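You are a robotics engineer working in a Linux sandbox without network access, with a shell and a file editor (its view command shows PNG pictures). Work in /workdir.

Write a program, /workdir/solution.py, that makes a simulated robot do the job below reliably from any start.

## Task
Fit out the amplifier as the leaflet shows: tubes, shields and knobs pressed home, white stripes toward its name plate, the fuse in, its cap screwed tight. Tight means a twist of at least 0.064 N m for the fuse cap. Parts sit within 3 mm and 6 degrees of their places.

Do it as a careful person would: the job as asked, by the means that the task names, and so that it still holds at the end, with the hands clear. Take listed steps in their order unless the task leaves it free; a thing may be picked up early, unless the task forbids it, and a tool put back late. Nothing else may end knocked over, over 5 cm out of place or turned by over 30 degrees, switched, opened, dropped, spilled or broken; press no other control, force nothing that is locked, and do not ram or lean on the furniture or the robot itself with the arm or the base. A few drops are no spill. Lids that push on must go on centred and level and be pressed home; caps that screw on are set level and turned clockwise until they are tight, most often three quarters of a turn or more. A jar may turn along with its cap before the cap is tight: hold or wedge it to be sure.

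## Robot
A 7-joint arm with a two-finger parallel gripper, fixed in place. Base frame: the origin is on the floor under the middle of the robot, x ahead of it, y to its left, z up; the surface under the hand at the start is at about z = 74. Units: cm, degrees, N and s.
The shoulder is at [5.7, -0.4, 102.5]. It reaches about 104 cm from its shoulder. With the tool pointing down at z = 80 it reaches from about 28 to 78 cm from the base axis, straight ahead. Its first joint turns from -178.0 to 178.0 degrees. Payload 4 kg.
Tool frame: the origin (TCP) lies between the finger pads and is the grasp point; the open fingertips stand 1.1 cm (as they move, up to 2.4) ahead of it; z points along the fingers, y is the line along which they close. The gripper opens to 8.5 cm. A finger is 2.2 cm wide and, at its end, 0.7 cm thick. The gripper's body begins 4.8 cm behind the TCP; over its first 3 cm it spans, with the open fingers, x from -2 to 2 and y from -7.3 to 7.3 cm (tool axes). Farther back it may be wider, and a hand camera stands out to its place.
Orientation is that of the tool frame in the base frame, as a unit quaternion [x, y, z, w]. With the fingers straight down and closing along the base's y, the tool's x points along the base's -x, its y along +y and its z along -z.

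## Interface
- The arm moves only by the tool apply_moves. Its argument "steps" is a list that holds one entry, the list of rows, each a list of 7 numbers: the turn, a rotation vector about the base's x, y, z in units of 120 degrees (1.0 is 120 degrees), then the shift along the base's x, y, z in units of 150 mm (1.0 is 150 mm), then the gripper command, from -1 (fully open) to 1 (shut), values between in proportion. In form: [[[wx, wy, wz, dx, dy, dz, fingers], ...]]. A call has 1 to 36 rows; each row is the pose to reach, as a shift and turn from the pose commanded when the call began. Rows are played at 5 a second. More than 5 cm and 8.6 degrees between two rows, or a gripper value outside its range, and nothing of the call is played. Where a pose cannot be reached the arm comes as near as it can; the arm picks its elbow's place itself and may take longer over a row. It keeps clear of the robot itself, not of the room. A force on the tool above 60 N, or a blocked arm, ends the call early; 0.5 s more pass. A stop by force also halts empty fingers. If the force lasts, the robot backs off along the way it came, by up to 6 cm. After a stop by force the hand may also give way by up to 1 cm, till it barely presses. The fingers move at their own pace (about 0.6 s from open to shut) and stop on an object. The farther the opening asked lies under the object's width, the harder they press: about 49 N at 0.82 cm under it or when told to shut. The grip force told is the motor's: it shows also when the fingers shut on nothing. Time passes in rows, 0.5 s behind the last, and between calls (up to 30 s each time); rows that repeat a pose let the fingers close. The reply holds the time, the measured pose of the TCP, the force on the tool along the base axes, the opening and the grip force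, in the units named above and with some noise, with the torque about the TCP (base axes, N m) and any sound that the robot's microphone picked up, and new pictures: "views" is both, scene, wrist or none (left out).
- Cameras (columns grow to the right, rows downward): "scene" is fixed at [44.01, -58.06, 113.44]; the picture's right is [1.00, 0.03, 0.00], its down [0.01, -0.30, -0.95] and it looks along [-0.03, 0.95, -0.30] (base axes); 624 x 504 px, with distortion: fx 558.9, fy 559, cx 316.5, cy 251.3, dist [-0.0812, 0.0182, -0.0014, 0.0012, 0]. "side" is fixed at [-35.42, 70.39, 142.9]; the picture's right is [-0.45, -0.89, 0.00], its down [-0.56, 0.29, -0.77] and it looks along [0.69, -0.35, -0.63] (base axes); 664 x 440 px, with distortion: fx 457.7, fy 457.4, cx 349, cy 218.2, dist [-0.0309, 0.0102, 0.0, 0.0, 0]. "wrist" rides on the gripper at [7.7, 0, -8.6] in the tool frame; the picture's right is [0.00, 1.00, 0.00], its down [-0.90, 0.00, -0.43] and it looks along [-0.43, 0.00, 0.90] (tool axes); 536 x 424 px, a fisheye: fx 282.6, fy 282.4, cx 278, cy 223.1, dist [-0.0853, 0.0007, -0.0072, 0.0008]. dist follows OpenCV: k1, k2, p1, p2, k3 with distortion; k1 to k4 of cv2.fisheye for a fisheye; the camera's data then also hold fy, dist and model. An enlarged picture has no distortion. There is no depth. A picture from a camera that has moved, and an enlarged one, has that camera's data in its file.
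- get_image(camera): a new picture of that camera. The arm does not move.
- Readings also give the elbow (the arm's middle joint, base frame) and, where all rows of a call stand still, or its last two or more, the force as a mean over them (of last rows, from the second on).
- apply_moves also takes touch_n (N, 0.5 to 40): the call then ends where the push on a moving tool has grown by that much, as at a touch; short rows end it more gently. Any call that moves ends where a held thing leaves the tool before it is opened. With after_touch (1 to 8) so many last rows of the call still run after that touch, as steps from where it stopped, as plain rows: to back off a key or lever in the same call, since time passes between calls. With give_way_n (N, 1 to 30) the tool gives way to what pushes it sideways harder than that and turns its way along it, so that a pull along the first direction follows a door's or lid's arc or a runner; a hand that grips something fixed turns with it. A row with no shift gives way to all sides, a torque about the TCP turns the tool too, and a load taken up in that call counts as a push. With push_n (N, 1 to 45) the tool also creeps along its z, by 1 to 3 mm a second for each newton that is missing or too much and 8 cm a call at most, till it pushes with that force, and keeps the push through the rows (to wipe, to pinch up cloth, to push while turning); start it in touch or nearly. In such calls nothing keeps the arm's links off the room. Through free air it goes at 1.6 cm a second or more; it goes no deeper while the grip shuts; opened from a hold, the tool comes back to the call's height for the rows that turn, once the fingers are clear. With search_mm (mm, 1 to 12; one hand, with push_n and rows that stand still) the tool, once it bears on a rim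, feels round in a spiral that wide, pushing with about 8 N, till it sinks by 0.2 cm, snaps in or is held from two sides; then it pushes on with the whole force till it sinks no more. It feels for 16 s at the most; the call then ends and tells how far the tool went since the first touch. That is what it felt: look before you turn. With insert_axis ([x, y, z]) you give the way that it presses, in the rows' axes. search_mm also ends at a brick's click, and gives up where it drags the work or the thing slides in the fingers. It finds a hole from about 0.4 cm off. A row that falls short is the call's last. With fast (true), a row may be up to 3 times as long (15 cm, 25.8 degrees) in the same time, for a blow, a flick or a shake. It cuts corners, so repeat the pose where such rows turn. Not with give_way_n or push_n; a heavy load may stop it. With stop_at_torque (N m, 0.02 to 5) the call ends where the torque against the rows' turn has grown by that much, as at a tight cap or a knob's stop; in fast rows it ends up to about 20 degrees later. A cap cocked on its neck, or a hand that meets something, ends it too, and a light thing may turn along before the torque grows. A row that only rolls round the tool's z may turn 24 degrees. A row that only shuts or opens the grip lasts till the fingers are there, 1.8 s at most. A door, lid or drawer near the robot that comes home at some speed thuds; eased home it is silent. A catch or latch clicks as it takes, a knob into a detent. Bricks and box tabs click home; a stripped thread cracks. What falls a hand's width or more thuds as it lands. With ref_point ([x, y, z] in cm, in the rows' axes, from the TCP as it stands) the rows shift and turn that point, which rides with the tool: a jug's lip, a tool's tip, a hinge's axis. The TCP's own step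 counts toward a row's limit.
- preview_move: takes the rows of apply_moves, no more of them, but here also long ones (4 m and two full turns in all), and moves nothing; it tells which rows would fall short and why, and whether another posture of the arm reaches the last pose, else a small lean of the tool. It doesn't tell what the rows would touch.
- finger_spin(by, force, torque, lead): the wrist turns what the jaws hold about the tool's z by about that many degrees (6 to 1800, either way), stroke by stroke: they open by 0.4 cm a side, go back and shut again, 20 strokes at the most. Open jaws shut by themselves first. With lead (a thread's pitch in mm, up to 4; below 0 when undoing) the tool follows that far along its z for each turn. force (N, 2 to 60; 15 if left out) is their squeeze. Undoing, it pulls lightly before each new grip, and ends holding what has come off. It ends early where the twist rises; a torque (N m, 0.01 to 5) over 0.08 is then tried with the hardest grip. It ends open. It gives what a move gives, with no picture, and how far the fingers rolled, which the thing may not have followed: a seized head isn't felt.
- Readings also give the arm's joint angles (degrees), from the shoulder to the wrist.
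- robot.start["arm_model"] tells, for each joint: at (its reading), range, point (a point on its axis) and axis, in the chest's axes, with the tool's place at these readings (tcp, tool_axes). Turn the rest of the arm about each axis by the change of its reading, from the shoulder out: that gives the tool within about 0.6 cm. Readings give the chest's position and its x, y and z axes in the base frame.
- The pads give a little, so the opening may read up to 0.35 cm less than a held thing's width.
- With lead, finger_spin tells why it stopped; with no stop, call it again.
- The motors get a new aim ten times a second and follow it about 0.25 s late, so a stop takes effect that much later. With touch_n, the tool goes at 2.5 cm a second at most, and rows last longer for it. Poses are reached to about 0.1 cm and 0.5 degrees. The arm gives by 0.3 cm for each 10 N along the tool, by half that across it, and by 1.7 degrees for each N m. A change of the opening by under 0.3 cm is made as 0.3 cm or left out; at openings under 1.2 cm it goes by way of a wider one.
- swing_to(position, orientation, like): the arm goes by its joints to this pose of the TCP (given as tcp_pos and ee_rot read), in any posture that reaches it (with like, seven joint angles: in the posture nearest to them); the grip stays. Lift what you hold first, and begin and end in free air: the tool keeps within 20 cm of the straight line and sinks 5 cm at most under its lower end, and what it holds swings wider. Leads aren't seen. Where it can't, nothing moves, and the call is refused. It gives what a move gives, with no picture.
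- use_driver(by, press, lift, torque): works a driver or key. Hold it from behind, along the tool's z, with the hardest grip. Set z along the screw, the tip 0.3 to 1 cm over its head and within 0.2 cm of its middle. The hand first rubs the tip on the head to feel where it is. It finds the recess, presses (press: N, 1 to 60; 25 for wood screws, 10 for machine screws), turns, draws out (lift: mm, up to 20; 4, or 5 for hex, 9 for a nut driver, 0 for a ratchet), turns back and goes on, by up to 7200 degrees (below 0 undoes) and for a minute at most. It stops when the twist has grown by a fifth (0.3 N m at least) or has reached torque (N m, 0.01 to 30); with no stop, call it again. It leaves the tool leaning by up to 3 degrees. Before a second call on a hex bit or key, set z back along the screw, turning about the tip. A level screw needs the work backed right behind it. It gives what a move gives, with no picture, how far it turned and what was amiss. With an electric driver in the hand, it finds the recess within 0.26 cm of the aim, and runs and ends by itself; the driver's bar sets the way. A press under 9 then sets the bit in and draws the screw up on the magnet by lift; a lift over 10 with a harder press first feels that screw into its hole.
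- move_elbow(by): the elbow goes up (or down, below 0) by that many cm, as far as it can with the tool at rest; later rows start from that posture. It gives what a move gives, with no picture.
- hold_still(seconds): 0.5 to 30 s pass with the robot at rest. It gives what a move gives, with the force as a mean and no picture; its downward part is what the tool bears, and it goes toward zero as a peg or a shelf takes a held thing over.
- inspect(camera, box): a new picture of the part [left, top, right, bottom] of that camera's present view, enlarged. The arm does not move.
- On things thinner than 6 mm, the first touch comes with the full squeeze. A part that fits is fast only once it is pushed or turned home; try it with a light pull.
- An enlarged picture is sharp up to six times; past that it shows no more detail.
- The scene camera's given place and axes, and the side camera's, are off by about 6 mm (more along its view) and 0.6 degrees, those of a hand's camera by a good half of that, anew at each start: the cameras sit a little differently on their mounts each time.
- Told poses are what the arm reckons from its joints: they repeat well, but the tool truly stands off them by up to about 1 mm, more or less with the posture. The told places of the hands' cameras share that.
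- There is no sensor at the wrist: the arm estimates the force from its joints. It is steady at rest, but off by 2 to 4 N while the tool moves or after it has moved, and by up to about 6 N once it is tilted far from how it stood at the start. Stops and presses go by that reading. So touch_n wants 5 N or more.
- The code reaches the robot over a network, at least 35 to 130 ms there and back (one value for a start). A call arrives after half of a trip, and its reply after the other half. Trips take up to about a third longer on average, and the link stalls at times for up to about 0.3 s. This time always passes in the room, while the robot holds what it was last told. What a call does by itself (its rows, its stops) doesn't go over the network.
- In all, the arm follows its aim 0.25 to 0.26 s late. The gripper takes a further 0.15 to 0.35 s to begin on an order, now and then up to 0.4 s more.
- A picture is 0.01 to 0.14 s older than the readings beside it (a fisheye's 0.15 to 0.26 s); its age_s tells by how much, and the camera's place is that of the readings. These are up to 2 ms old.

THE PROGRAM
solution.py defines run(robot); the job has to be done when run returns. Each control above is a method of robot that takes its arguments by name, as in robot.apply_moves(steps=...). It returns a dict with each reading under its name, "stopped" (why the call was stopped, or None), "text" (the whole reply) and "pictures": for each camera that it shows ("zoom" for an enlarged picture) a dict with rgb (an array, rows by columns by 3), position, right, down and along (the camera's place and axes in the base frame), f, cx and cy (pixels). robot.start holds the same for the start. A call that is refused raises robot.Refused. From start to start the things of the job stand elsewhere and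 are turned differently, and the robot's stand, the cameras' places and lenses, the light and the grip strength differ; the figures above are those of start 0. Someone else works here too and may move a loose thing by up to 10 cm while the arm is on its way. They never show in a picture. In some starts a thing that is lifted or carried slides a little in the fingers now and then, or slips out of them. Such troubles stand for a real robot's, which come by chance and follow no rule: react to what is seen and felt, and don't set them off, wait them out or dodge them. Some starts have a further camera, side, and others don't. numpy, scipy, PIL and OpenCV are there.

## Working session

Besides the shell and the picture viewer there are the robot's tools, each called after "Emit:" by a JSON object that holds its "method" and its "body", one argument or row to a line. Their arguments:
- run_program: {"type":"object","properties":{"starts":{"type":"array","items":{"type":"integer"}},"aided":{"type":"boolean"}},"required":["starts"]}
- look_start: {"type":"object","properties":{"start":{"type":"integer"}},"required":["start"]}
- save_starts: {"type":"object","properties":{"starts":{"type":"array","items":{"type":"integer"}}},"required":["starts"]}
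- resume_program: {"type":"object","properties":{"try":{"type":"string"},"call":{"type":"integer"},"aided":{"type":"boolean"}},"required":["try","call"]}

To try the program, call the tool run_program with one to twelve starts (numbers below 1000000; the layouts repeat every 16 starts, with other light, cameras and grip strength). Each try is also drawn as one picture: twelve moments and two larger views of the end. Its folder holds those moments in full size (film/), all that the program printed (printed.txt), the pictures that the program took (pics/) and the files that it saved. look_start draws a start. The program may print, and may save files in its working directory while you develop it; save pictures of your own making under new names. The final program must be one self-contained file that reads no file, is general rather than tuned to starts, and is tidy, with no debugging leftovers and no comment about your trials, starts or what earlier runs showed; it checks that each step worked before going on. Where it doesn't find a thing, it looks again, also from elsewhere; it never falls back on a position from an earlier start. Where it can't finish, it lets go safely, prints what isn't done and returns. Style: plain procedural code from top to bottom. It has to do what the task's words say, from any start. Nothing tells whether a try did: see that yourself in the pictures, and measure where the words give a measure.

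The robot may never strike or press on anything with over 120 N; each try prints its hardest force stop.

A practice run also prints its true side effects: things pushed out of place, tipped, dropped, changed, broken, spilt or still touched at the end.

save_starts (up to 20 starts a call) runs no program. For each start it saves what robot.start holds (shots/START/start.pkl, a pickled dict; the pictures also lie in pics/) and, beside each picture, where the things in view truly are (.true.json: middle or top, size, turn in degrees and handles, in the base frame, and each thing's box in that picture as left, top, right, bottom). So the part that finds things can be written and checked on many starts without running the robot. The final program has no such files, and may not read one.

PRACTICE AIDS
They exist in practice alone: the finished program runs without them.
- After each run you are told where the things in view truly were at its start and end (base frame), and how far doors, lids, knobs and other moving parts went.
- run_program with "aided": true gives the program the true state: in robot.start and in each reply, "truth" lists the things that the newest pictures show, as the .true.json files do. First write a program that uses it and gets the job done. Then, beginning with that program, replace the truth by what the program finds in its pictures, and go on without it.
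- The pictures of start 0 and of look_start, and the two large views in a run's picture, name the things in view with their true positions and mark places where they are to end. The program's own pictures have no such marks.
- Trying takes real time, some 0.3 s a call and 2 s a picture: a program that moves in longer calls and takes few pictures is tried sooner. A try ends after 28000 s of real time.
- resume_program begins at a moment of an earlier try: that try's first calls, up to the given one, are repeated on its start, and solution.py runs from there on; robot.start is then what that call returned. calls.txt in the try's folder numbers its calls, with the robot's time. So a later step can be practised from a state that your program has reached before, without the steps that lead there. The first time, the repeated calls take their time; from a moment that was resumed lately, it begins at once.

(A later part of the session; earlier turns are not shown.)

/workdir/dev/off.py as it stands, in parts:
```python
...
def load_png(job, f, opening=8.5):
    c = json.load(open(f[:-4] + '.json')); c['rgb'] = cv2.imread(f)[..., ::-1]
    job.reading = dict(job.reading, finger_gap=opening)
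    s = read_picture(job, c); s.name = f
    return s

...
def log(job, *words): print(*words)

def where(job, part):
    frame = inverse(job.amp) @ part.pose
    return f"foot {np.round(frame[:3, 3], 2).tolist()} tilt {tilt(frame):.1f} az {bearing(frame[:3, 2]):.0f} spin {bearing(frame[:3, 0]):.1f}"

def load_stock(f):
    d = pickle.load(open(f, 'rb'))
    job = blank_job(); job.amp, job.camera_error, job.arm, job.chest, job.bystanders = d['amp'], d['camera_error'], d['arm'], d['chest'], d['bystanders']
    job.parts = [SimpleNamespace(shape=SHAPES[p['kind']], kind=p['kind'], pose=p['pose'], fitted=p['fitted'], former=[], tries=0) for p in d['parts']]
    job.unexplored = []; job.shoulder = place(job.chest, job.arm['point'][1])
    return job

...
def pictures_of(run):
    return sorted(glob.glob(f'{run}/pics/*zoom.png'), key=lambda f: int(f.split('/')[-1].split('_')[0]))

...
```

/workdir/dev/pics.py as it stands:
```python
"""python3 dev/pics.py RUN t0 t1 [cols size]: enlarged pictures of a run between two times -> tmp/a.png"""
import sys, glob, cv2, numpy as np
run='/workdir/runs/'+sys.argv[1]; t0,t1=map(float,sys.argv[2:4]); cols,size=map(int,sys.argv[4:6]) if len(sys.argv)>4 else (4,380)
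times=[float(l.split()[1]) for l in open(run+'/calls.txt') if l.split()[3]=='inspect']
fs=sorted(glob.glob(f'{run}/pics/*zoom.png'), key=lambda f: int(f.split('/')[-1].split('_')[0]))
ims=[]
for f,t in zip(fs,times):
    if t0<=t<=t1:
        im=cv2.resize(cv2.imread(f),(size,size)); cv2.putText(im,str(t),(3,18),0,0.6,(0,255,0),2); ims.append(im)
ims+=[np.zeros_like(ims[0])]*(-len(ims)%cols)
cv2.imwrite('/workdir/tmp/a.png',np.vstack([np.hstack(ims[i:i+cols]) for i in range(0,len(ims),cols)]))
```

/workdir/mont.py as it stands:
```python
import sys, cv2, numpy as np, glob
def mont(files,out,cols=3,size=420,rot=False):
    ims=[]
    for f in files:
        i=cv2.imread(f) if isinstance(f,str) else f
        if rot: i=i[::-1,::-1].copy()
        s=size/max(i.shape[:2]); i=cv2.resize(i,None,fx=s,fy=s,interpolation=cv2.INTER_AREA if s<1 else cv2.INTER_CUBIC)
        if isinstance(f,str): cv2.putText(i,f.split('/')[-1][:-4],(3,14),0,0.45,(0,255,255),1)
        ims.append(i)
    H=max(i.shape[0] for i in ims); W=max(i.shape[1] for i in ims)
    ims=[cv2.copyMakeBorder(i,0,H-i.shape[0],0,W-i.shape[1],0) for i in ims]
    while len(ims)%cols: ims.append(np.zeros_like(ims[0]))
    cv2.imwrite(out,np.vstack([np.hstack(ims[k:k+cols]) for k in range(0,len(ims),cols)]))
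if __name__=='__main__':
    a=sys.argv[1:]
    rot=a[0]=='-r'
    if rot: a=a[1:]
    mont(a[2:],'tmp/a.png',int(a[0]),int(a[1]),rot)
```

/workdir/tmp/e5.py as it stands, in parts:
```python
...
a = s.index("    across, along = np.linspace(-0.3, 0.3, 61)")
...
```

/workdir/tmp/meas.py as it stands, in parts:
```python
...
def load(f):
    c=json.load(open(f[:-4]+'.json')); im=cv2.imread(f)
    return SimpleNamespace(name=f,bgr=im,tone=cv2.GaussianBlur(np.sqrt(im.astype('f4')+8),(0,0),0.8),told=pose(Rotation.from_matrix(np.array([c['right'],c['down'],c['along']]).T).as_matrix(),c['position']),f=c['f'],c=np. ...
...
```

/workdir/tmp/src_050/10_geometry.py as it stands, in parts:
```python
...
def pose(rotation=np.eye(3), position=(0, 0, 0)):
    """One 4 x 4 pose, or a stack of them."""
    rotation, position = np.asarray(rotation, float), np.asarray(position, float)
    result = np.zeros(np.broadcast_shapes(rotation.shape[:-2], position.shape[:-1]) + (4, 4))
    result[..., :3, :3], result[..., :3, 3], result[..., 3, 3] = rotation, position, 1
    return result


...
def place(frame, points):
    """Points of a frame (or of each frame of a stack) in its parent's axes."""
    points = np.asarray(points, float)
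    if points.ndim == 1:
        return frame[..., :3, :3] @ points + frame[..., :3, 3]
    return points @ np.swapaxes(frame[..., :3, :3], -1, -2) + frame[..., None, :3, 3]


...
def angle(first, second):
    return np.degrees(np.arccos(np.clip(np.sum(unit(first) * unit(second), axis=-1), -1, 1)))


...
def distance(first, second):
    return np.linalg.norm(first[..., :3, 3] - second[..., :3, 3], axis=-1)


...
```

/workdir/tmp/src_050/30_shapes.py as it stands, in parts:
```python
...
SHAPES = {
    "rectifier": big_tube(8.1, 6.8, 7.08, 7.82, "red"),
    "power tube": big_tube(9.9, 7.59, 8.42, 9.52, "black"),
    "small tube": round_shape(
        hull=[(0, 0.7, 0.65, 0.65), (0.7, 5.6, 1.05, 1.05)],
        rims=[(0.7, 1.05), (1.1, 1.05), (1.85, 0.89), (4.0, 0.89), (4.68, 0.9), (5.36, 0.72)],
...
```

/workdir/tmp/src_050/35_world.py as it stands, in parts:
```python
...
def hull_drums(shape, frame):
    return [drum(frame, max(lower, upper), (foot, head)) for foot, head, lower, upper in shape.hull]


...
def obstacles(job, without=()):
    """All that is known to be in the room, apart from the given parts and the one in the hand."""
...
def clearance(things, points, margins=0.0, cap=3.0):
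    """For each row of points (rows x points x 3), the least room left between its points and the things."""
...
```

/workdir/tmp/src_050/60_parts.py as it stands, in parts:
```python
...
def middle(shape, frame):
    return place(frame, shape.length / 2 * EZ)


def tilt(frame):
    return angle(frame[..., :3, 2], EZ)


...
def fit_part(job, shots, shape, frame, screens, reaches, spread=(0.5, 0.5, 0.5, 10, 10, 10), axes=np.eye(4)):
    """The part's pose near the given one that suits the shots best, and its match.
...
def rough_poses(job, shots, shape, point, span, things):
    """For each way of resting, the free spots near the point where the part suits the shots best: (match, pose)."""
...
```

```bash
cd /workdir && sed -n '1,/===== rectifier/p' runs/050_start293/log.txt | cut -c1-230; echo; sed -n '1,/===== small/p' runs/050_start291/log.txt | grep -E "found|located|better|last look|TROUBLE|=====|check|held" | cut -c1-170
```

```text
  82.2 found power tube 0.6 foot [-31.5, 7.5, 75.6] tilt 0.0 az 0 spin 0.0
  82.2 found small tube 0.49 foot [-24.5, 0.0, 75.9] tilt 0.0 az 0 spin 0.0
  82.2 found small tube 0.41 foot [-24.5, -7.5, 75.9] tilt 0.0 az 0 spin 0.0
  82.2 found small tube 0.4 foot [-24.5, 7.5, 75.9] tilt 0.0 az 0 spin 0.0
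 117.4 found shield 0.65 foot [21.57, -15.02, 76.66] tilt 90.4 az 36 spin -144.1
 117.4 seen [ 26.  -12.7  76.2] [('shield', np.float64(0.65)), ('shield', np.float64(0.65)), ('shield', np.float64(0.65)), ('shield', np.float64(0.65)), ('shield', np.float64(0.52)), ('shield', np.float64(0.45))]
 132.0 found shield 0.6 foot [28.29, 1.31, 76.63] tilt 89.8 az -152 spin -177.0
 132.0 seen [23.  -1.  76.2] [('shield', np.float64(0.6)), ('shield', np.float64(0.59)), ('shield', np.float64(0.59)), ('shield', np.float64(0.49)), ('shield', np.float64(0.42)), ('shield', np.float64(0.42))]
 146.1 seen [ 32.  -11.8  76.2] [('fuse cap', np.float64(0.73)), ('fuse cap', np.float64(0.73)), ('fuse cap', np.float64(0.69)), ('fuse cap', np.float64(0.68)), ('fuse cap', np.float64(0.59)), ('fuse cap', np.float64(0.58))]
 160.2 seen [31.1 12.5 76.2] [('knob', np.float64(0.71)), ('knob', np.float64(0.7)), ('knob', np.float64(0.69)), ('knob', np.float64(0.68)), ('knob', np.float64(0.63)), ('knob', np.float64(0.48))]
 175.1 found shield 0.64 foot [20.1, 15.64, 76.66] tilt 90.2 az -69 spin 36.4
 175.1 seen [20.  14.9 75. ] [('shield', np.float64(0.64)), ('shield', np.float64(0.64)), ('shield', np.float64(0.64)), ('shield', np.float64(0.64)), ('shield', np.float64(0.46))]
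 189.2 seen [ 38.3 -10.   75. ] []
 205.1 found power tube 0.54 foot [-11.79, -12.36, 76.78] tilt 89.3 az -164 spin 140.9
 205.1 seen [-13.9 -12.4  76.2] [('power tube', np.float64(0.54)), ('power tube', np.float64(0.54)), ('power tube', np.float64(0.54)), ('power tube', np.float64(0.54))]
 218.6 found rectifier 0.43 foot [-40.5, 10.66, 75.7] tilt 89.4 az -91 spin -93.9
 218.6 seen [-40.9   6.8  75. ] [('rectifier', np.float64(0.43)), ('rectifier', np.float64(0.43)), ('rectifier', np.float64(0.42)), ('rectifier', np.float64(0.42)), ('rectifier', np.float64(0.42))]
 236.8 seen [17.6 14.6 75. ] []
 249.3 seen [29.6 -7.3 76.2] []
 260.2 seen [24.5 14.6 75. ] []
 267.8 seen [34.4 14.3 75. ] []
 280.1 seen [-31.9 -11.5  76.2] []
 280.1 listed [('fuse cap', 'foot [32.43, -13.13, 76.37] tilt 91.4 az 127 spin -7.0'), ('knob', 'foot [30.97, 12.66, 75.2] tilt 1.8 az -154 spin 90.1')]
 327.3 seen [ 38.3 -10.   75. ] []
 338.2 seen [16.4  5.9 81.2] []
 344.3 seen [29.6 -7.6 76.2] []
 354.4 seen [17.6 14.6 75. ] []
 362.9 seen [-16.3   7.1  81.2] []
 372.1 seen [39.8  6.8 75. ] []
 380.4 seen [-7.   6.2 81.2] []
 386.8 seen [-1.9  6.2 81.2] []
 393.9 seen [34.4 14.6 75. ] []
 402.6 seen [  6.5 -14.5  75. ] []
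 410.4 seen [ 8.9  5.  81.2] []
 410.4 listed []
 410.4 combed 0 []
 496.9 seen [67.5  4.2 75. ] []
 505.1 seen [66.9 -5.1 75. ] []
 512.1 seen [ 66.9 -18.9  75. ] []
 519.7 seen [38.4 -9.3 75. ] [('knob', np.float64(0.57)), ('knob', np.float64(0.4))]
 527.9 seen [ 29.4 -30.6  75. ] []
 537.0 seen [ 10.2 -28.5  75. ] []
 545.6 seen [ -9.  -32.4  75. ] []
 558.8 seen [-54.9 -13.8  75. ] []
 566.5 seen [-55.5  -3.   75. ] []
 573.5 seen [-54.9  -7.2  75. ] []
 594.0 seen [-65.4 -15.3  75. ] []
 600.4 seen [-58.8  -2.7  75. ] []
 607.0 seen [-58.2   0.6  75. ] []
 613.6 seen [-56.4   7.8  75. ] []
 624.0 seen [-58.5   8.1  75. ] []
 630.8 seen [-58.2  10.8  75. ] []
 639.4 seen [-57.6  17.4  75. ] []
 651.0 seen [-55.8  25.2  75. ] []
 659.9 seen [-59.1  21.3  75. ] []
 665.2 seen [-56.1  27.6  75. ] []
 665.2 listed [('knob', 'foot [37.76, -9.23, 75.32] tilt 100.2 az -9 spin 162.6')]
 665.2 ===== rectifier (-5.2, 5.5, 81.4)

  85.0 found small tube 0.53 foot [-24.5, -0.0, 75.9] tilt 0.0 az 0 spin -0.0
  85.0 found small tube 0.51 foot [-24.5, 7.5, 75.9] tilt 0.0 az 0 spin -0.0
  85.0 found power tube 0.39 foot [-31.5, 7.5, 75.6] tilt 0.0 az 0 spin -0.0
  94.4 found small tube 0.54 foot [-24.5, -7.5, 75.9] tilt 0.0 az 0 spin -0.0
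 127.5 found shield 0.64 foot [33.16, -9.54, 76.67] tilt 90.8 az -92 spin 88.9
 174.9 found shield 0.49 foot [4.05, -12.04, 76.69] tilt 90.7 az -15 spin 163.5
 189.6 found power tube 0.49 foot [-15.88, -11.39, 76.78] tilt 89.3 az -166 spin -167.5
 221.3 found rectifier 0.64 foot [-37.09, 6.18, 75.57] tilt 90.0 az -160 spin -74.0
 236.6 found shield 0.64 foot [19.85, 11.91, 76.66] tilt 90.1 az -5 spin 173.8
 245.3 ===== rectifier (-5.2, 5.5, 81.4)
 260.6 located rectifier 0.66 0.04
 274.1 last look 0.54 [ 0.02 -0.01  0.  ] [ 0.   0.  -0.2]
 282.3 held 0.55 foot [-0.   -0.02  0.  ] turn [-0.   0.1  0.1]
 296.9 held 0.39 foot [-0.   -0.    0.01] turn [-0.   0.1  0. ]
 316.6 located rectifier 0.53 0.09
 328.1 last look 0.49 [ 0.01 -0.05  0.  ] [0.  0.  0.5]
 337.0 held 0.42 foot [-0.02 -0.    0.1 ] turn [-0.1 -0.3 -0.1]
 339.2 text ['chest position: [0.01, -0.0, 102.46]', 'chest axes: [[1.0, 0.0, 0.0], [0.0, 1.0, 0.0], [0.0, 0.0, 1.0]]', 'heard: thud', 'stopped in row 5: the held thing l
 339.2 TROUBLE the rectifier slipped out of the fingers
 352.8 found rectifier 0.56 foot [29.26, 0.77, 76.9] tilt 90.6 az 166 spin -7.0
 364.5 located rectifier 0.53 0.11
 378.2 last look 0.4 [ 0.02 -0.    0.  ] [-0.   0.   0.1]
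 386.3 held 0.44 foot [ 0. -0.  0.] turn [-0.   0.4  0.1]
 398.8 held 0.56 foot [ 0.   -0.   -0.01] turn [ 0.1 -0.3 -0. ]
 416.2 located rectifier 0.06 0.12
 416.2 better 0.41 0.23 1.0
 427.7 last look 0.49 [0.02 0.02 0.  ] [ 0.  -0.   0.4]
 436.7 held 0.49 foot [-0.02  0.    0.06] turn [-0.1 -0.5 -0.1]
 451.3 held 0.49 foot [0.01 0.   0.02] turn [-0.   0.2 -0. ]
 468.7 located rectifier 0.4 0.06
 477.2 last look 0.5 [0.03 0.03 0.  ] [-0.  0. -0.]
 486.7 held 0.55 foot [ 0.02 -0.02  0.04] turn [ 0.2  0.3 -0. ]
 493.6 held 0.33 foot [ 0.03 -0.01  0.15] turn [ 0.  0. -0.]
 512.7 check 0.32 [-0.03 -0.   -0.  ] 0.2 foot [-5.22, 5.5, 80.39] tilt 0.0 az 0 spin 0.5
 512.7 ===== power tube (0.0, 5.5, 81.4)
 522.1 located power tube 0.47 0.03
 534.4 last look 0.63 [ 0.02 -0.    0.  ] [-0. -0. -0.]
 544.2 held 0.49 foot [-0.01 -0.   -0.01] turn [-0.1  0.   0. ]
 551.3 held 0.41 foot [ 0.01 -0.01  0.03] turn [ 0.   0.2 -0. ]
 573.7 check 0.39 [0.01 0.02 0.01] 0.1 foot [0.01, 5.52, 80.4] tilt 0.0 az 0 spin -0.8
 573.7 ===== power tube (5.2, 5.5, 81.4)
 583.7 located power tube 0.47 0.04
 606.5 last look 0.38 [ 0.03 -0.02  0.01] [-0.  -0.1 -0.2]
 615.2 held 0.36 foot [-0.01 -0.03  0.04] turn [-0.   0.2 -0.2]
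 628.5 held 0.38 foot [-0.01  0.   -0.  ] turn [0.  0.2 0.1]
 642.2 located power tube 0.37 0.1
 642.2 TROUBLE the power tube is not where it was
 666.4 found power tube 0.43 foot [43.92, -5.57, 75.65] tilt 90.2 az -89 spin 91.0
 676.3 located power tube 0.39 0.13
 691.0 last look 0.47 [-0.03 -0.05 -0.  ] [ 0.  -0.   0.1]
 699.5 held 0.51 foot [-0.01  0.01  0.06] turn [-0.1 -0.4 -0.1]
 717.4 held 0.5 foot [-0.03  0.01 -0.02] turn [-0.2 -0.5 -0.2]
 734.9 located power tube 0.54 0.08
 745.7 last look 0.52 [-0.01 -0.03  0.  ] [ 0.  -0.1 -0. ]
 755.3 held 0.41 foot [0.04 0.   0.04] turn [-0.1  0.4  0. ]
 764.0 held 0.46 foot [-0.02  0.   -0.03] turn [-0.  -0.2  0. ]
 780.8 check 0.4 [ 0.01  0.   -0.  ] 0.1 foot [5.21, 5.51, 80.4] tilt 0.0 az 0 spin 2.3
 780.8 ===== small tube (-5.5, -1.8, 81.1)
```

```bash
cd /workdir && python3 dev/pics.py 050_start291 630 700 4 420
```

```text
(no output)
```

View /workdir/tmp/a.png

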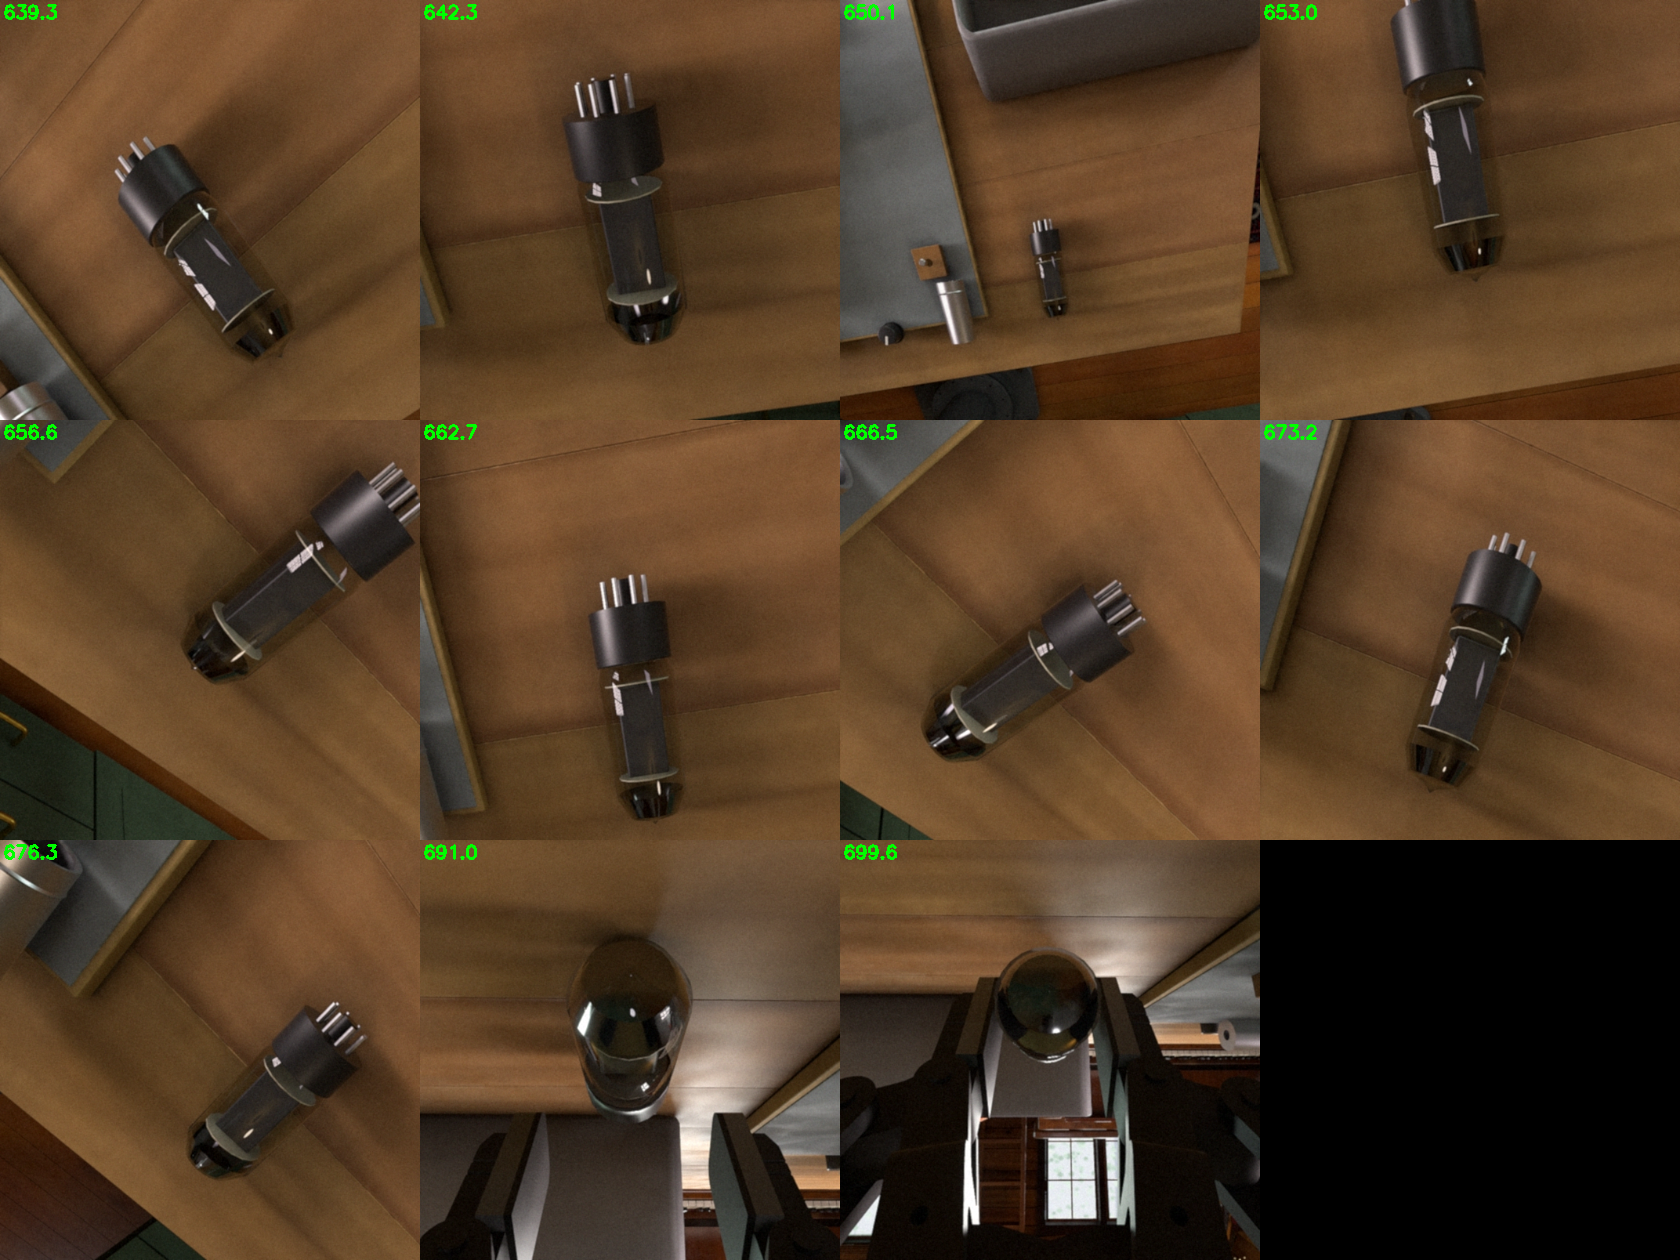

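```bash
cd /workdir && python3 - <<'EOF'
import glob, cv2, numpy as np
run='runs/050_start293'
times=[float(l.split()[1]) for l in open(run+'/calls.txt') if l.split()[3]=='inspect']
fs=sorted(glob.glob(f'{run}/pics/*zoom.png'), key=lambda f: int(f.split('/')[-1].split('_')[0]))
ims=[]
for T in (189.2,327.3,519.7):
    i=int(np.argmin(np.abs(np.array(times)-T)))
    ims.append(np.vstack([cv2.resize(cv2.imread(fs[k]),(500,500)) for k in (i-1,i)])); print(times[i-1:i+1], fs[i-1:i+1])
cv2.imwrite('tmp/a.png',np.hstack(ims))
EOF
cat dev/off.py | head -80; cat dev/seen_at.py
```

```text
[186.4, 189.2] ['runs/050_start293/pics/131_zoom.png', 'runs/050_start293/pics/134_zoom.png']
[323.7, 327.3] ['runs/050_start293/pics/225_zoom.png', 'runs/050_start293/pics/228_zoom.png']
[516.0, 519.8] ['runs/050_start293/pics/378_zoom.png', 'runs/050_start293/pics/381_zoom.png']
"""offline helpers: exec'd on top of the library"""
import sys, pickle, json, time, glob, re, os
sys.path.insert(0, '/workdir')
for _f in sorted(glob.glob(os.environ.get('SRC', '/workdir/src') + '/*.py')):
    exec(compile(open(_f).read(), _f, 'exec'))
from mont import mont
np.set_printoptions(precision=2, suppress=True, linewidth=200)

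def blank_job(start=0):
    s = pickle.load(open(f'/workdir/shots/{start % 16}/start.pkl', 'rb'))
    return start_job(SimpleNamespace(start=s))

def load_png(job, f, opening=8.5):
    c = json.load(open(f[:-4] + '.json')); c['rgb'] = cv2.imread(f)[..., ::-1]
    job.reading = dict(job.reading, finger_gap=opening)
    s = read_picture(job, c); s.name = f
    return s

def revive(job, s):
    c = dict(rgb=s.rgb, right=s.told[:3, 0], down=s.told[:3, 1], along=s.told[:3, 2], position=s.told[:3, 3], f=s.focus[0], fy=s.focus[1], cx=s.centre[0], cy=s.centre[1], dist=s.fisheye)
    job.reading = dict(job.reading, finger_gap=s.opening)
    return read_picture(job, c)

def load_pkl(f):
    d = pickle.load(open(f, 'rb'))
    job = blank_job(); job.amp, job.camera_error, job.arm, job.chest = d['amp'], d['camera_error'], d['arm'], d['chest']
    job.shoulder = place(job.chest, job.arm['point'][1])
    return job, [revive(job, s) for s in d['shots']], d

def canvas(shot, scale=1):
    im = np.ascontiguousarray(shot.rgb[..., ::-1].astype(np.uint8))
    return cv2.resize(im, None, fx=scale, fy=scale, interpolation=cv2.INTER_CUBIC) if scale != 1 else im

def dots(im, shot, local, colour=(0, 255, 0), scale=1):
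    for u in (project(shot, local) + 0.5) * scale - 0.5:
        if 0 <= u[0] < im.shape[1] - 1 and 0 <= u[1] < im.shape[0] - 1:
            im[int(round(u[1])), int(round(u[0]))] = colour
    return im

def log(job, *words): print(*words)

def where(job, part):
    frame = inverse(job.amp) @ part.pose
    return f"foot {np.round(frame[:3, 3], 2).tolist()} tilt {tilt(frame):.1f} az {bearing(frame[:3, 2]):.0f} spin {bearing(frame[:3, 0]):.1f}"

def load_stock(f):
    d = pickle.load(open(f, 'rb'))
    job = blank_job(); job.amp, job.camera_error, job.arm, job.chest, job.bystanders = d['amp'], d['camera_error'], d['arm'], d['chest'], d['bystanders']
    job.parts = [SimpleNamespace(shape=SHAPES[p['kind']], kind=p['kind'], pose=p['pose'], fitted=p['fitted'], former=[], tries=0) for p in d['parts']]
    job.unexplored = []; job.shoulder = place(job.chest, job.arm['point'][1])
    return job

def overlay(job, shot, shape, frame, size=400, span=None, screens=(), centre=None):
    c = middle(shape, frame) if centre is None else centre
    local = place(inverse(camera_pose(job, shot)), c); u = project(shot, local)
    r = max(8, int((span or (max(shape.length / 2, shape.radius) + 0.7)) * shot.focus[0] / local[2])); k = size / (2 * r)
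    M = np.array([[k, 0, size / 2 - k * u[0]], [0, k, size / 2 - k * u[1]]])
    im = cv2.warpAffine(canvas(shot), M, (size, size), flags=cv2.INTER_CUBIC)
    seen = in_cameras(job, [shot], frame)[0]
    pts, _ = part_outline(job, shape, list(screens))(shot, seen)
    for p in project(shot, place(seen, pts)) if len(pts) else ():
        cv2.circle(im, tuple(np.round((M[:, :2] @ p + M[:, 2]) * 16).astype(int).tolist()), 18, (0, 255, 0), -1, cv2.LINE_AA, 4)
    return im

def sheet(ims, cols=4, out='/workdir/tmp/a.png'):
    ims = list(ims) + [np.zeros_like(ims[0])] * (-len(ims) % cols)
    cv2.imwrite(out, np.vstack([np.hstack(ims[i:i + cols]) for i in range(0, len(ims), cols)]))


def told_pose(job, picture):
    axes = Rotation.from_matrix(np.array([picture[name] for name in ("right", "down", "along")]).T).as_matrix()
    offset = getattr(job, 'offset', np.zeros(6))
    return shift(np.array(picture["position"]) + offset[:3]) @ turn(offset[3:]) @ pose(axes)

def pictures_of(run):
    return sorted(glob.glob(f'{run}/pics/*zoom.png'), key=lambda f: int(f.split('/')[-1].split('_')[0]))

def rec_shots(job, run, r):
    job.offset = r.get('offset', np.zeros(6))
    return [load_png(job, f, r['gap']) for f in pictures_of(run)[r['n'] - r['count']:r['n']]]
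import sys, glob, json, cv2, numpy as np
def pics(run):
    run = '/workdir/runs/' + run
    times = [float(l.split()[1]) for l in open(run + '/calls.txt') if l.split()[3] == 'inspect']
    return list(zip(sorted(glob.glob(f'{run}/pics/*zoom.png'), key=lambda f: int(f.split('/')[-1].split('_')[0])), times))
def aimed(run, point, tol=0.12):
    out = []
    for f, t in pics(run):
        c = json.load(open(f[:-4] + '.json')); v = np.array(point) - c['position']
        l = np.array([np.dot(v, c[k]) for k in ('right', 'down', 'along')])
        u = l[:2] / l[2] * c['f'] + [c['cx'], c['cy']]
        if np.abs(u / 536 - 0.5).max() < tol and c['f'] / l[2] > 45: out.append((f, t))
    return out
def tile(f, label, size=300):
    im = cv2.resize(cv2.imread(f), (size, size)); cv2.putText(im, label, (3, 18), 0, 0.6, (0, 255, 0), 2); return im
def save(ims, cols, out='/workdir/tmp/a.png'):
    ims = ims + [np.zeros_like(ims[0])] * (-len(ims) % cols)
    cv2.imwrite(out, np.vstack([np.hstack(ims[i:i + cols]) for i in range(0, len(ims), cols)]))
```

View /workdir/tmp/a.png

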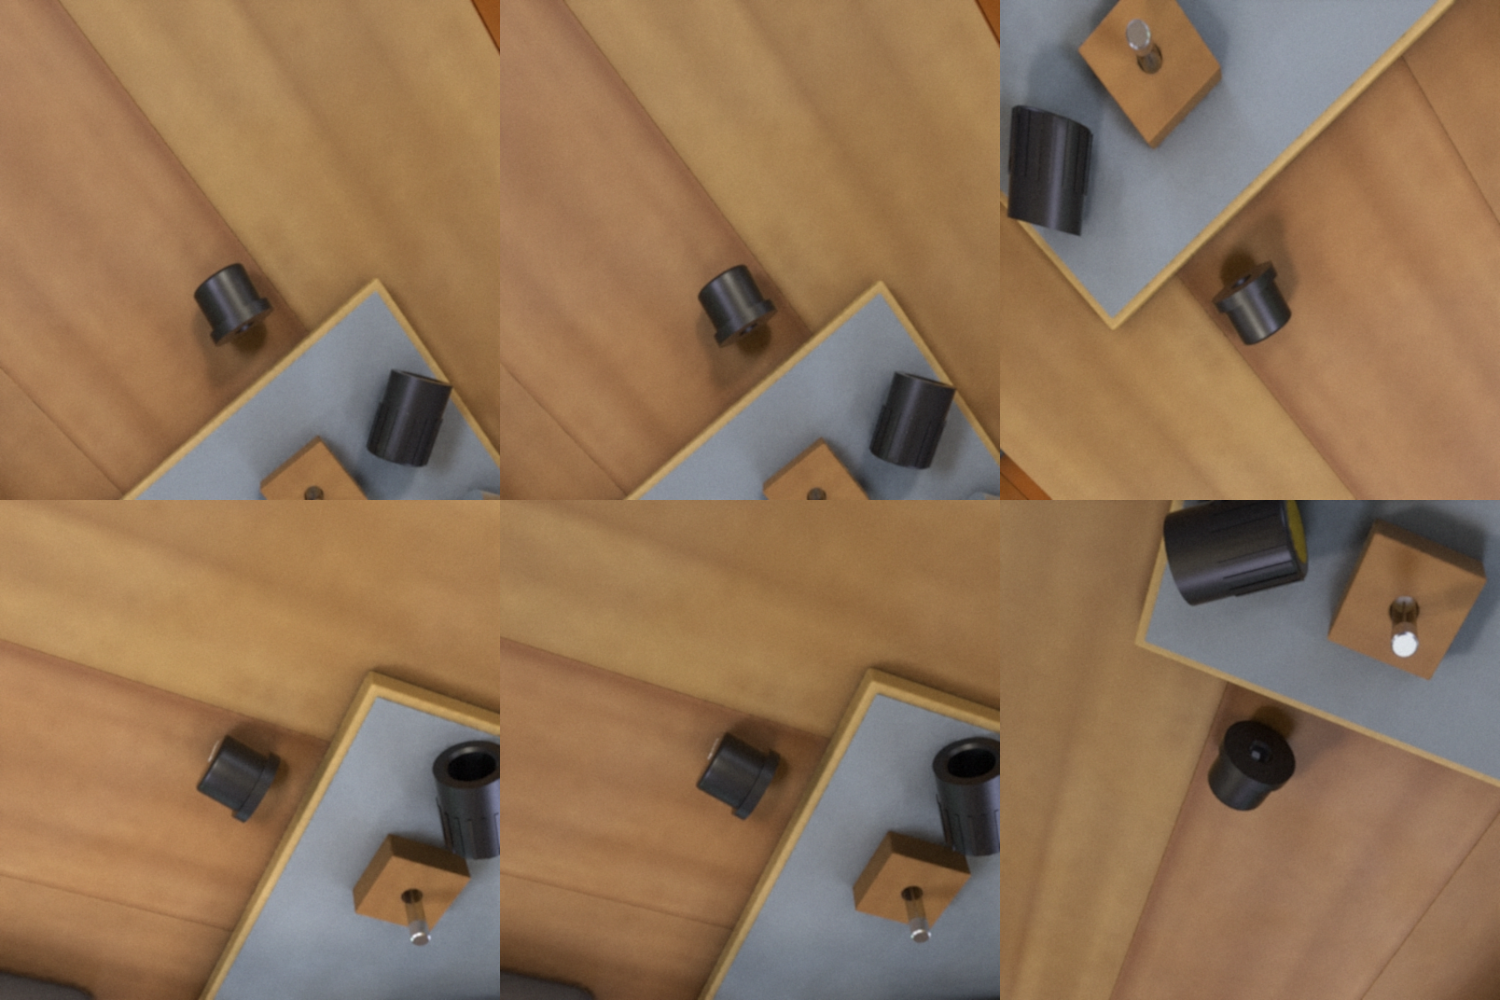

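```bash
cd /workdir && ls runs/050_start293 | head -8; cat > tmp/k1.py <<'EOF'
exec(open('/workdir/dev/off.py').read())
run='/workdir/runs/050_start293'
job=load_stock(run+'/stock.pkl'); d=pickle.load(open(run+'/stock.pkl','rb')); job.offset=np.mean(d['offsets'],axis=0)
knob=[p for p in job.parts if p.kind=='knob' and tilt(p.pose)>50][0]; job.parts=[p for p in job.parts if p is not knob]
shots=[load_png(job,f'{run}/pics/{n}_zoom.png') for n in (131,134)]
shape=SHAPES['knob']; things=obstacles(job); spot=place(job.amp,[38.3,-10,75.])
print('true',fit_part(job,shots,shape,knob.pose,things,[0.3,0.2,0.12,0.08])[1], where(job,knob))
r=sorted(rough_poses(job,shots,shape,spot,1.6,things),key=lambda g:-g[0])
reaches=[0.8, 0.7, 0.6, 0.5, 0.4, 0.3, 0.25, 0.2, 0.12, 0.08]
for i,(m,f) in enumerate(r[:30]):
    g,mm=fit_part(job,shots,shape,f,things,reaches)
    g2,mm2=fit_part(job,shots,shape,f,things,reaches[4:])
    print(i,round(m,2),'tilt',round(tilt(f)),'ang',round(angle(f[:3,2],knob.pose[:3,2])),'d',np.round(np.linalg.norm(middle(shape,f)-middle(shape,knob.pose)),2),'->',round(mm,2),round(angle(g[:3,2],knob.pose[:3,2])),'| short',round(mm2,2),round(angle(g2[:3,2],knob.pose[:3,2])))
EOF
python3 tmp/k1.py; sed -n '/def round_outline/,$p' src/50_vision.py
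```

```text
calls.txt
film
film.png
log.txt
pics
printed.txt
records.pkl
solution.py
true 0.4939522981510342 foot [37.76, -9.23, 75.32] tilt 100.2 az -9 spin 162.6
0 1.05 tilt 30 ang 100 d 0.31 -> 0.31 92 | short 0.28 92
1 1.01 tilt 30 ang 89 d 0.3 -> 0.27 83 | short 0.23 82
2 0.95 tilt 105 ang 15 d 1.92 -> 0.15 10 | short 0.15 10
3 0.94 tilt 0 ang 100 d 0.32 -> 0.25 92 | short 0.23 98
4 0.93 tilt 60 ang 79 d 0.4 -> 0.28 89 | short 0.29 86
5 0.91 tilt 30 ang 83 d 0.47 -> 0.19 78 | short 0.2 79
6 0.91 tilt 30 ang 70 d 0.3 -> 0.32 75 | short 0.3 75
7 0.9 tilt 180 ang 80 d 0.47 -> 0.21 87 | short 0.21 86
8 0.9 tilt 30 ang 80 d 0.3 -> 0.19 76 | short 0.19 76
9 0.87 tilt 30 ang 76 d 0.3 -> 0.18 77 | short 0.21 77
10 0.84 tilt 30 ang 93 d 0.47 -> 0.25 85 | short 0.22 92
11 0.84 tilt 30 ang 71 d 0.3 -> 0.26 74 | short 0.23 76
12 0.84 tilt 105 ang 8 d 0.19 -> 0.49 0 | short 0.49 0
13 0.84 tilt 30 ang 74 d 0.29 -> 0.29 75 | short 0.24 75
14 0.83 tilt 150 ang 86 d 0.23 -> 0.15 90 | short 0.14 85
15 0.83 tilt 125 ang 91 d 0.28 -> 0.18 85 | short 0.18 85
16 0.83 tilt 30 ang 110 d 0.3 -> 0.25 98 | short 0.24 97
17 0.83 tilt 90 ang 92 d 0.17 -> 0.3 95 | short 0.23 96
18 0.8 tilt 60 ang 97 d 0.54 -> 0.26 90 | short 0.19 89
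19 0.79 tilt 60 ang 160 d 0.4 -> 0.14 167 | short 0.21 167
20 0.79 tilt 125 ang 108 d 0.44 -> 0.2 121 | short 0.19 112
21 0.79 tilt 105 ang 89 d 0.18 -> 0.28 93 | short 0.28 93
22 0.77 tilt 105 ang 96 d 0.19 -> 0.18 92 | short 0.16 92
23 0.76 tilt 150 ang 75 d 0.25 -> 0.16 75 | short 0.16 75
24 0.76 tilt 150 ang 92 d 0.43 -> 0.13 94 | short 0.17 94
25 0.76 tilt 150 ang 108 d 0.41 -> 0.21 119 | short 0.2 114
26 0.75 tilt 60 ang 103 d 0.55 -> 0.28 101 | short 0.28 101
27 0.74 tilt 125 ang 86 d 0.28 -> 0.14 90 | short 0.14 90
28 0.74 tilt 125 ang 102 d 0.28 -> 0.15 101 | short 0.15 95
29 0.73 tilt 150 ang 95 d 0.23 -> 0.15 96 | short 0.17 96
def round_outline(shape, eye, spacing):
    """Points on the edges that a round shape shows to the eye, and the edges' directions there."""
    points, directions = [], []
    for height, radius in shape.rims:
        spokes = ring(np.linspace(0, 360, int(2 * np.pi * radius / spacing) + 4, endpoint=False))
        points.append(spokes * radius + height * EZ)
        directions.append(spokes[:, [1, 0, 2]] * [-1, 1, 0])
    for foot, head, lower, upper in shape.sides:
        taper = (upper - lower) / (head - foot)
        cosine = (lower + taper * (eye[2] - foot)) / max(np.hypot(eye[0], eye[1]), 1e-6)
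        if abs(cosine) < 1:
            count = int((head - foot) * np.hypot(*unit(eye - foot * EZ)[:2]) / spacing) + 1
            heights = foot + (np.arange(count)[:, None] + 0.5) / count * (head - foot)
            for spoke in ring(bearing(eye) + np.degrees(np.arccos(cosine)) * np.array([-1, 1])):
                points.append(spoke * (lower + taper * (heights - foot)) + heights * EZ)
                directions.append(np.tile(unit(spoke * taper + EZ), (count, 1)))
    if shape.stripe_seen:
        facing = np.sum(shape.stripe.normals * unit(eye - shape.stripe.points), axis=1) > 0.25
        points += [shape.stripe.points[facing] + side * shape.stripe.width * EX for side in (-0.5, 0.5)]
        directions += [shape.stripe.directions[facing]] * 2
    points, directions = np.vstack(points), np.vstack(directions)
    shown = ~self_hidden(shape, points, eye)
    return points[shown], directions[shown]


def polygon_outline(corners, spacing):
    """Points along the sides of a closed polygon, and the sides' directions."""
    points, directions = [], []
    for start, end in zip(corners, np.roll(corners, -1, axis=0)):
        count = int(np.linalg.norm(end - start) / spacing) + 1
        points.append(start + (np.arange(count)[:, None] + 0.5) / count * (end - start))
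        directions.append(np.tile(unit(end - start), (count, 1)))
    return np.vstack(points), np.vstack(directions)


def in_view(job, shot, points, screens, border=3):
    """Which points of the room lie in the picture, hidden neither by the screens nor by the fingers."""
    camera = camera_pose(job, shot)
    shown = in_picture(shot, project(shot, place(inverse(camera), points)), border)
    if shown.any():
        fingers = hand_boxes(shot.opening, shot_tool(shot))[:9]
        fingers = [(frame, half + 0.1, is_round) for frame, half, is_round in fingers]
        shown[shown] = ~out_of_sight([*screens, *fingers], points[shown], camera[:3, 3])
    return shown


def drawn(shot, points, directions):
    """Pixels and edge normals of outline points given in the camera's axes."""
    pixels = project(shot, points)
    along = unit(project(shot, points + 0.01 * directions) - pixels)
    return pixels, along[..., ::-1] * [1, -1]


def edge_match(shot, pixels, normals, blur=0):
    """From -1 to 1 for each pixel: how clearly an edge with that normal passes within about blur pixels."""
    if blur not in shot.fields:
        shot.fields[blur] = cv2.GaussianBlur(shot.fields[0], (0, 0), blur)
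    field = sample(shot.fields[blur], pixels)
    return field[..., 0] * (normals[..., 0] ** 2 - normals[..., 1] ** 2) + field[..., 1] * 2 * normals.prod(axis=-1)


def nearest_edges(shot, pixels, normals, width):
    """How far along each normal the most likely edge lies, within width pixels, and how clear it is."""
    steps = np.arange(-width - 1, width + 2)
    lines = pixels[:, None] + steps[:, None] * normals[:, None]
    sideways = 1.5 * normals[:, None, ::-1] * [1, -1]
    profile = sum(sample(shot.tone, lines + side * sideways) for side in (-1, 0, 1)) / 3
    slope = np.linalg.norm(profile[:, 2:] - profile[:, :-2], axis=2) / 2
    before, here, after = slope[:, :-2], slope[:, 1:-1], slope[:, 2:]
    clear = here ** 2 / (here ** 2 + shot.faint ** 2) * (here >= before) * (here >= after)
    clear *= in_picture(shot, lines[:, :1]) & in_picture(shot, lines[:, -1:])
    best = (np.arange(len(pixels)), np.argmax(clear * here ** 0.3 * np.exp(-(steps[2:-2] / width) ** 2), axis=1))
    between_pixels = 0.5 * (before - after)[best] / np.minimum((before + after - 2 * here)[best], -1e-6)
    return steps[2:-2][best[1]] + np.clip(between_pixels, -1, 1), clear[best]


def fit_outline(shots, outline, placing, spread, reaches, first=0.0):
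    """Finds the values that lay a model's outline on the pictures' edges.

    placing(values) gives the model's pose in each shot's camera, outline(shot, pose) its visible edge points;
    spread is how far each value is expected to stray from zero, reaches how far to seek edges, round by round.
    """
    spread = np.asarray(spread, float)
    values = np.zeros(len(spread)) + first
    for reach in reaches:
        frames = placing(values)
        nudged = np.array([placing(values + 0.001 * row) for row in np.eye(len(spread))])
        slopes, gaps, weights = [], [], []
        for index, (shot, frame) in enumerate(zip(shots, frames)):
            points, directions = outline(shot, frame)
            if len(points) < 5:
                continue
            seen = place(frame, points)
            scale = shot.focus[0] / np.median(seen[:, 2])
            pixels, normals = drawn(shot, seen, directions @ frame[:3, :3].T)
            offsets, clear = nearest_edges(shot, pixels, normals, max(3, int(reach * scale)))
            moved = project(shot, place(nudged[:, index], points)) - pixels
            slopes.append(np.sum(moved * normals, axis=2).T / 0.001 / scale)
            gaps.append(offsets / scale)
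            weights.append(clear)
        if not slopes:
            break
        slopes, gaps, weights = np.vstack(slopes), np.concatenate(gaps), np.concatenate(weights)
        step = np.zeros(len(spread))
        for tolerance in reach * np.array([1.0, 0.6, 0.4, 0.3, 0.25]):
            trust = weights / (1 + ((gaps - slopes @ step) / tolerance) ** 2) ** 2 / (0.03 + 0.5 * reach) ** 2
            step = np.linalg.solve(slopes.T @ (trust[:, None] * slopes) + np.diag(spread ** -2),
                                   slopes.T @ (trust * gaps) - values / spread ** 2)
        values = values + step
    return values


def best_slide(shot, outline, frame, span):
    """The shift across the view, up to span each way, that lays the outline best on the picture's edges."""
    points, directions = outline(shot, frame)
    if len(points) < 5:
        return np.zeros(3)
    seen = place(frame, points)
    pixels, normals = drawn(shot, seen, directions @ frame[:3, :3].T)
    scale = shot.focus[0] / np.median(seen[:, 2])
    slides = grid(*[np.linspace(-span, span, 2 * int(span * scale / 3) + 3)] * 2)
    matches = edge_match(shot, pixels + scale * slides[:, None], normals, blur=1.5).mean(axis=1)
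    return shot.told[:3, :3] @ np.append(slides[np.argmax(matches)], 0)


def outline_matches(shots, outline, frames):
    """The edge match of each visible outline point, for the model at these poses in the shots' cameras."""
    matches = [np.zeros(0)]
    for shot, frame in zip(shots, frames):
        points, directions = outline(shot, frame)
        if len(points):
            matches.append(edge_match(shot, *drawn(shot, place(frame, points), directions @ frame[:3, :3].T)))
    return np.concatenate(matches)


def visible_outline(job, edges, screens):
    """An outline for fit_outline from edges(eye), without what is hidden or outside the picture."""
    def outline(shot, frame):
        points, directions = edges(inverse(frame)[:3, 3])
        shown = in_view(job, shot, place(camera_pose(job, shot) @ frame, points), screens)
        return points[shown], directions[shown]
    return outline


def in_cameras(job, shots, frame):
    return np.array([inverse(camera_pose(job, shot)) @ frame for shot in shots])
```

```bash
cd /workdir && cat tmp/i6.py; ls -la tmp/id_cases.pkl; grep -l "id_cases" tmp/*.py; nproc; ls runs/028_start115 | head; ls runs/028_start115/pics 2>/dev/null | wc -l; df -h /workdir | tail -1
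```

```text
exec(open('/workdir/tmp/i3.py').read().split("if __name__")[0])
rows=[]
for c in cases[int(sys.argv[1])::2]:
    if c["kind"] in ("knob","fuse cap") and not c["run"].endswith("104") or c["kind"]=="shield" and c["match"]>0.68: continue
    job,shots=setup(c); p=job.all[c['n']]; kind=c['kind']; mid=middle(p.shape,p.pose)
    if c['run'].endswith('104') and kind=='fuse cap': kind='rectifier'; mid=np.array([5.3,74.4,75.6])
    v=(c['spot']-mid)*[1,1,0]; spot=c['spot']-v+v*min(1,(0.8+0.38*SHAPES[kind].length)/np.linalg.norm(v))
    job.parts=[q for q in job.parts if q.shape.length>4]
    t0=time.time()
    found=sightings(job,shots,['rectifier','power tube','shield','knob','fuse cap'],spot,1.6)
    here=[x for x in found if overlap(SHAPES[x[1]],x[2],hull_drums(p.shape,p.pose))>0]
    top=here[0]; other=[x for x in here if x[1]!=kind]
    sc=lambda x:(x[0]-0.2)*SHAPES[x[1]].length**0.6
    rows.append([top[0],c['match'],time.time()-t0])
    if top[1]!=kind or top[0]<0.48 or top[0]<c['match']-0.05 or (other and sc(other[0])>0.7*sc(top)) or top[0]>c['match']+0.08:
        print(c['run'][-12:],kind,c['match'],'->',top[1],round(top[0],2),'| other',other and (other[0][1],round(other[0][0],2)),flush=True)
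print(np.mean(rows,0))
-rw-r--r-- 1 agent agent 50227 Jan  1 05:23 tmp/id_cases.pkl
tmp/i2.py
tmp/i3.py
2
calls.txt
film.png
log.txt
printed.txt
records.pkl
solution.py
state_0236.9.pkl
state_0299.1.pkl
state_0358.9.pkl
state_0419.8.pkl
0
/dev/vda        252G  4.7G   77G   6% /
```

```bash
cd /workdir && cat > dev/bench.py <<'EOF'
"""cases(prefix): close looks of the first stock-taking, with the parts that it ended with"""
exec(open('/workdir/dev/off.py').read())
def cases(prefix):
    for run in sorted(glob.glob(f'/workdir/runs/{prefix}_*')):
        if not os.path.exists(run+'/stock.pkl'): continue
        d=pickle.load(open(run+'/stock.pkl','rb'))
        times=[float(l.split()[1]) for l in open(run+'/calls.txt') if l.split()[3]=='inspect']; fs=pictures_of(run)
        for line in open(run+'/log.txt'):
            if '=====' in line: break
            m=re.match(r'\s*([\d.]+) seen \[(.*?)\]',line)
            if m:
                i=int(np.argmin(np.abs(np.array(times)-float(m[1]))))
                yield SimpleNamespace(run=run,t=float(m[1]),spot=np.array(m[2].split(),float),files=fs[i-1:i+1],offset=np.mean(d['offsets'],axis=0))
def setup(c):
    job=load_stock(c.run+'/stock.pkl'); job.offset=c.offset
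    spot=place(job.amp,c.spot)
    near=[p for p in job.parts if clearance(hull_drums(p.shape,p.pose),spot[None,None])[0]<0.9]
    near.sort(key=lambda p: clearance(hull_drums(p.shape,p.pose),spot[None,None])[0])
    part=near[0] if near else None
    job.parts=[p for p in job.parts if p is not part]
    return job,[load_png(job,f) for f in c.files],spot,part
EOF
cat > tmp/k2.py <<'EOF'
exec(open('/workdir/dev/bench.py').read())
reaches=[0.8, 0.7, 0.6, 0.5, 0.4, 0.3, 0.25, 0.2, 0.12, 0.08]
out=[]
for c in list(cases(sys.argv[2]))[int(sys.argv[1])::2]:
    job,shots,spot,part=setup(c); things=obstacles(job)
    if part is None: continue
    shape=part.shape; t0=time.time()
    true=fit_part(job,shots,shape,part.pose,things,[0.3,0.2,0.12,0.08])[1]
    r=sorted(rough_poses(job,shots,shape,spot,1.6,things),key=lambda g:-g[0]); t1=time.time()
    tried=[]; hit=None
    for _,f in r:
        new=all(angle(f[:3,2],o[:3,2])>25 or distance(f,o)>2 for o in tried)
        if len(tried)<(30 if new else 5):
            tried.append(f)
            g,m=fit_part(job,shots,shape,f,things,reaches)
            if m>true-0.05: hit=len(tried); break
    print(c.run[-3:],c.t,part.kind,'tilt',round(tilt(part.pose)),'true',round(true,2),'hit',hit,'rough s',round(t1-t0,1),'fit s',round((time.time()-t1)/len(tried),2),flush=True)
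EOF
(OMP_NUM_THREADS=1 python3 tmp/k2.py 0 050 > tmp/k2_0.txt & OMP_NUM_THREADS=1 python3 tmp/k2.py 1 050 > tmp/k2_1.txt; wait); cat tmp/k2_?.txt | sort -k3,4 | awk '{print}' | grep -v "hit [12] " ; cat tmp/k2_?.txt | wc -l
```

```text
293 189.2 knob tilt 100 true 0.49 hit 23 rough s 0.3 fit s 0.04
293 327.3 knob tilt 100 true 0.51 hit 21 rough s 0.3 fit s 0.04
293 519.7 knob tilt 100 true 0.57 hit 6 rough s 0.3 fit s 0.04
95
```

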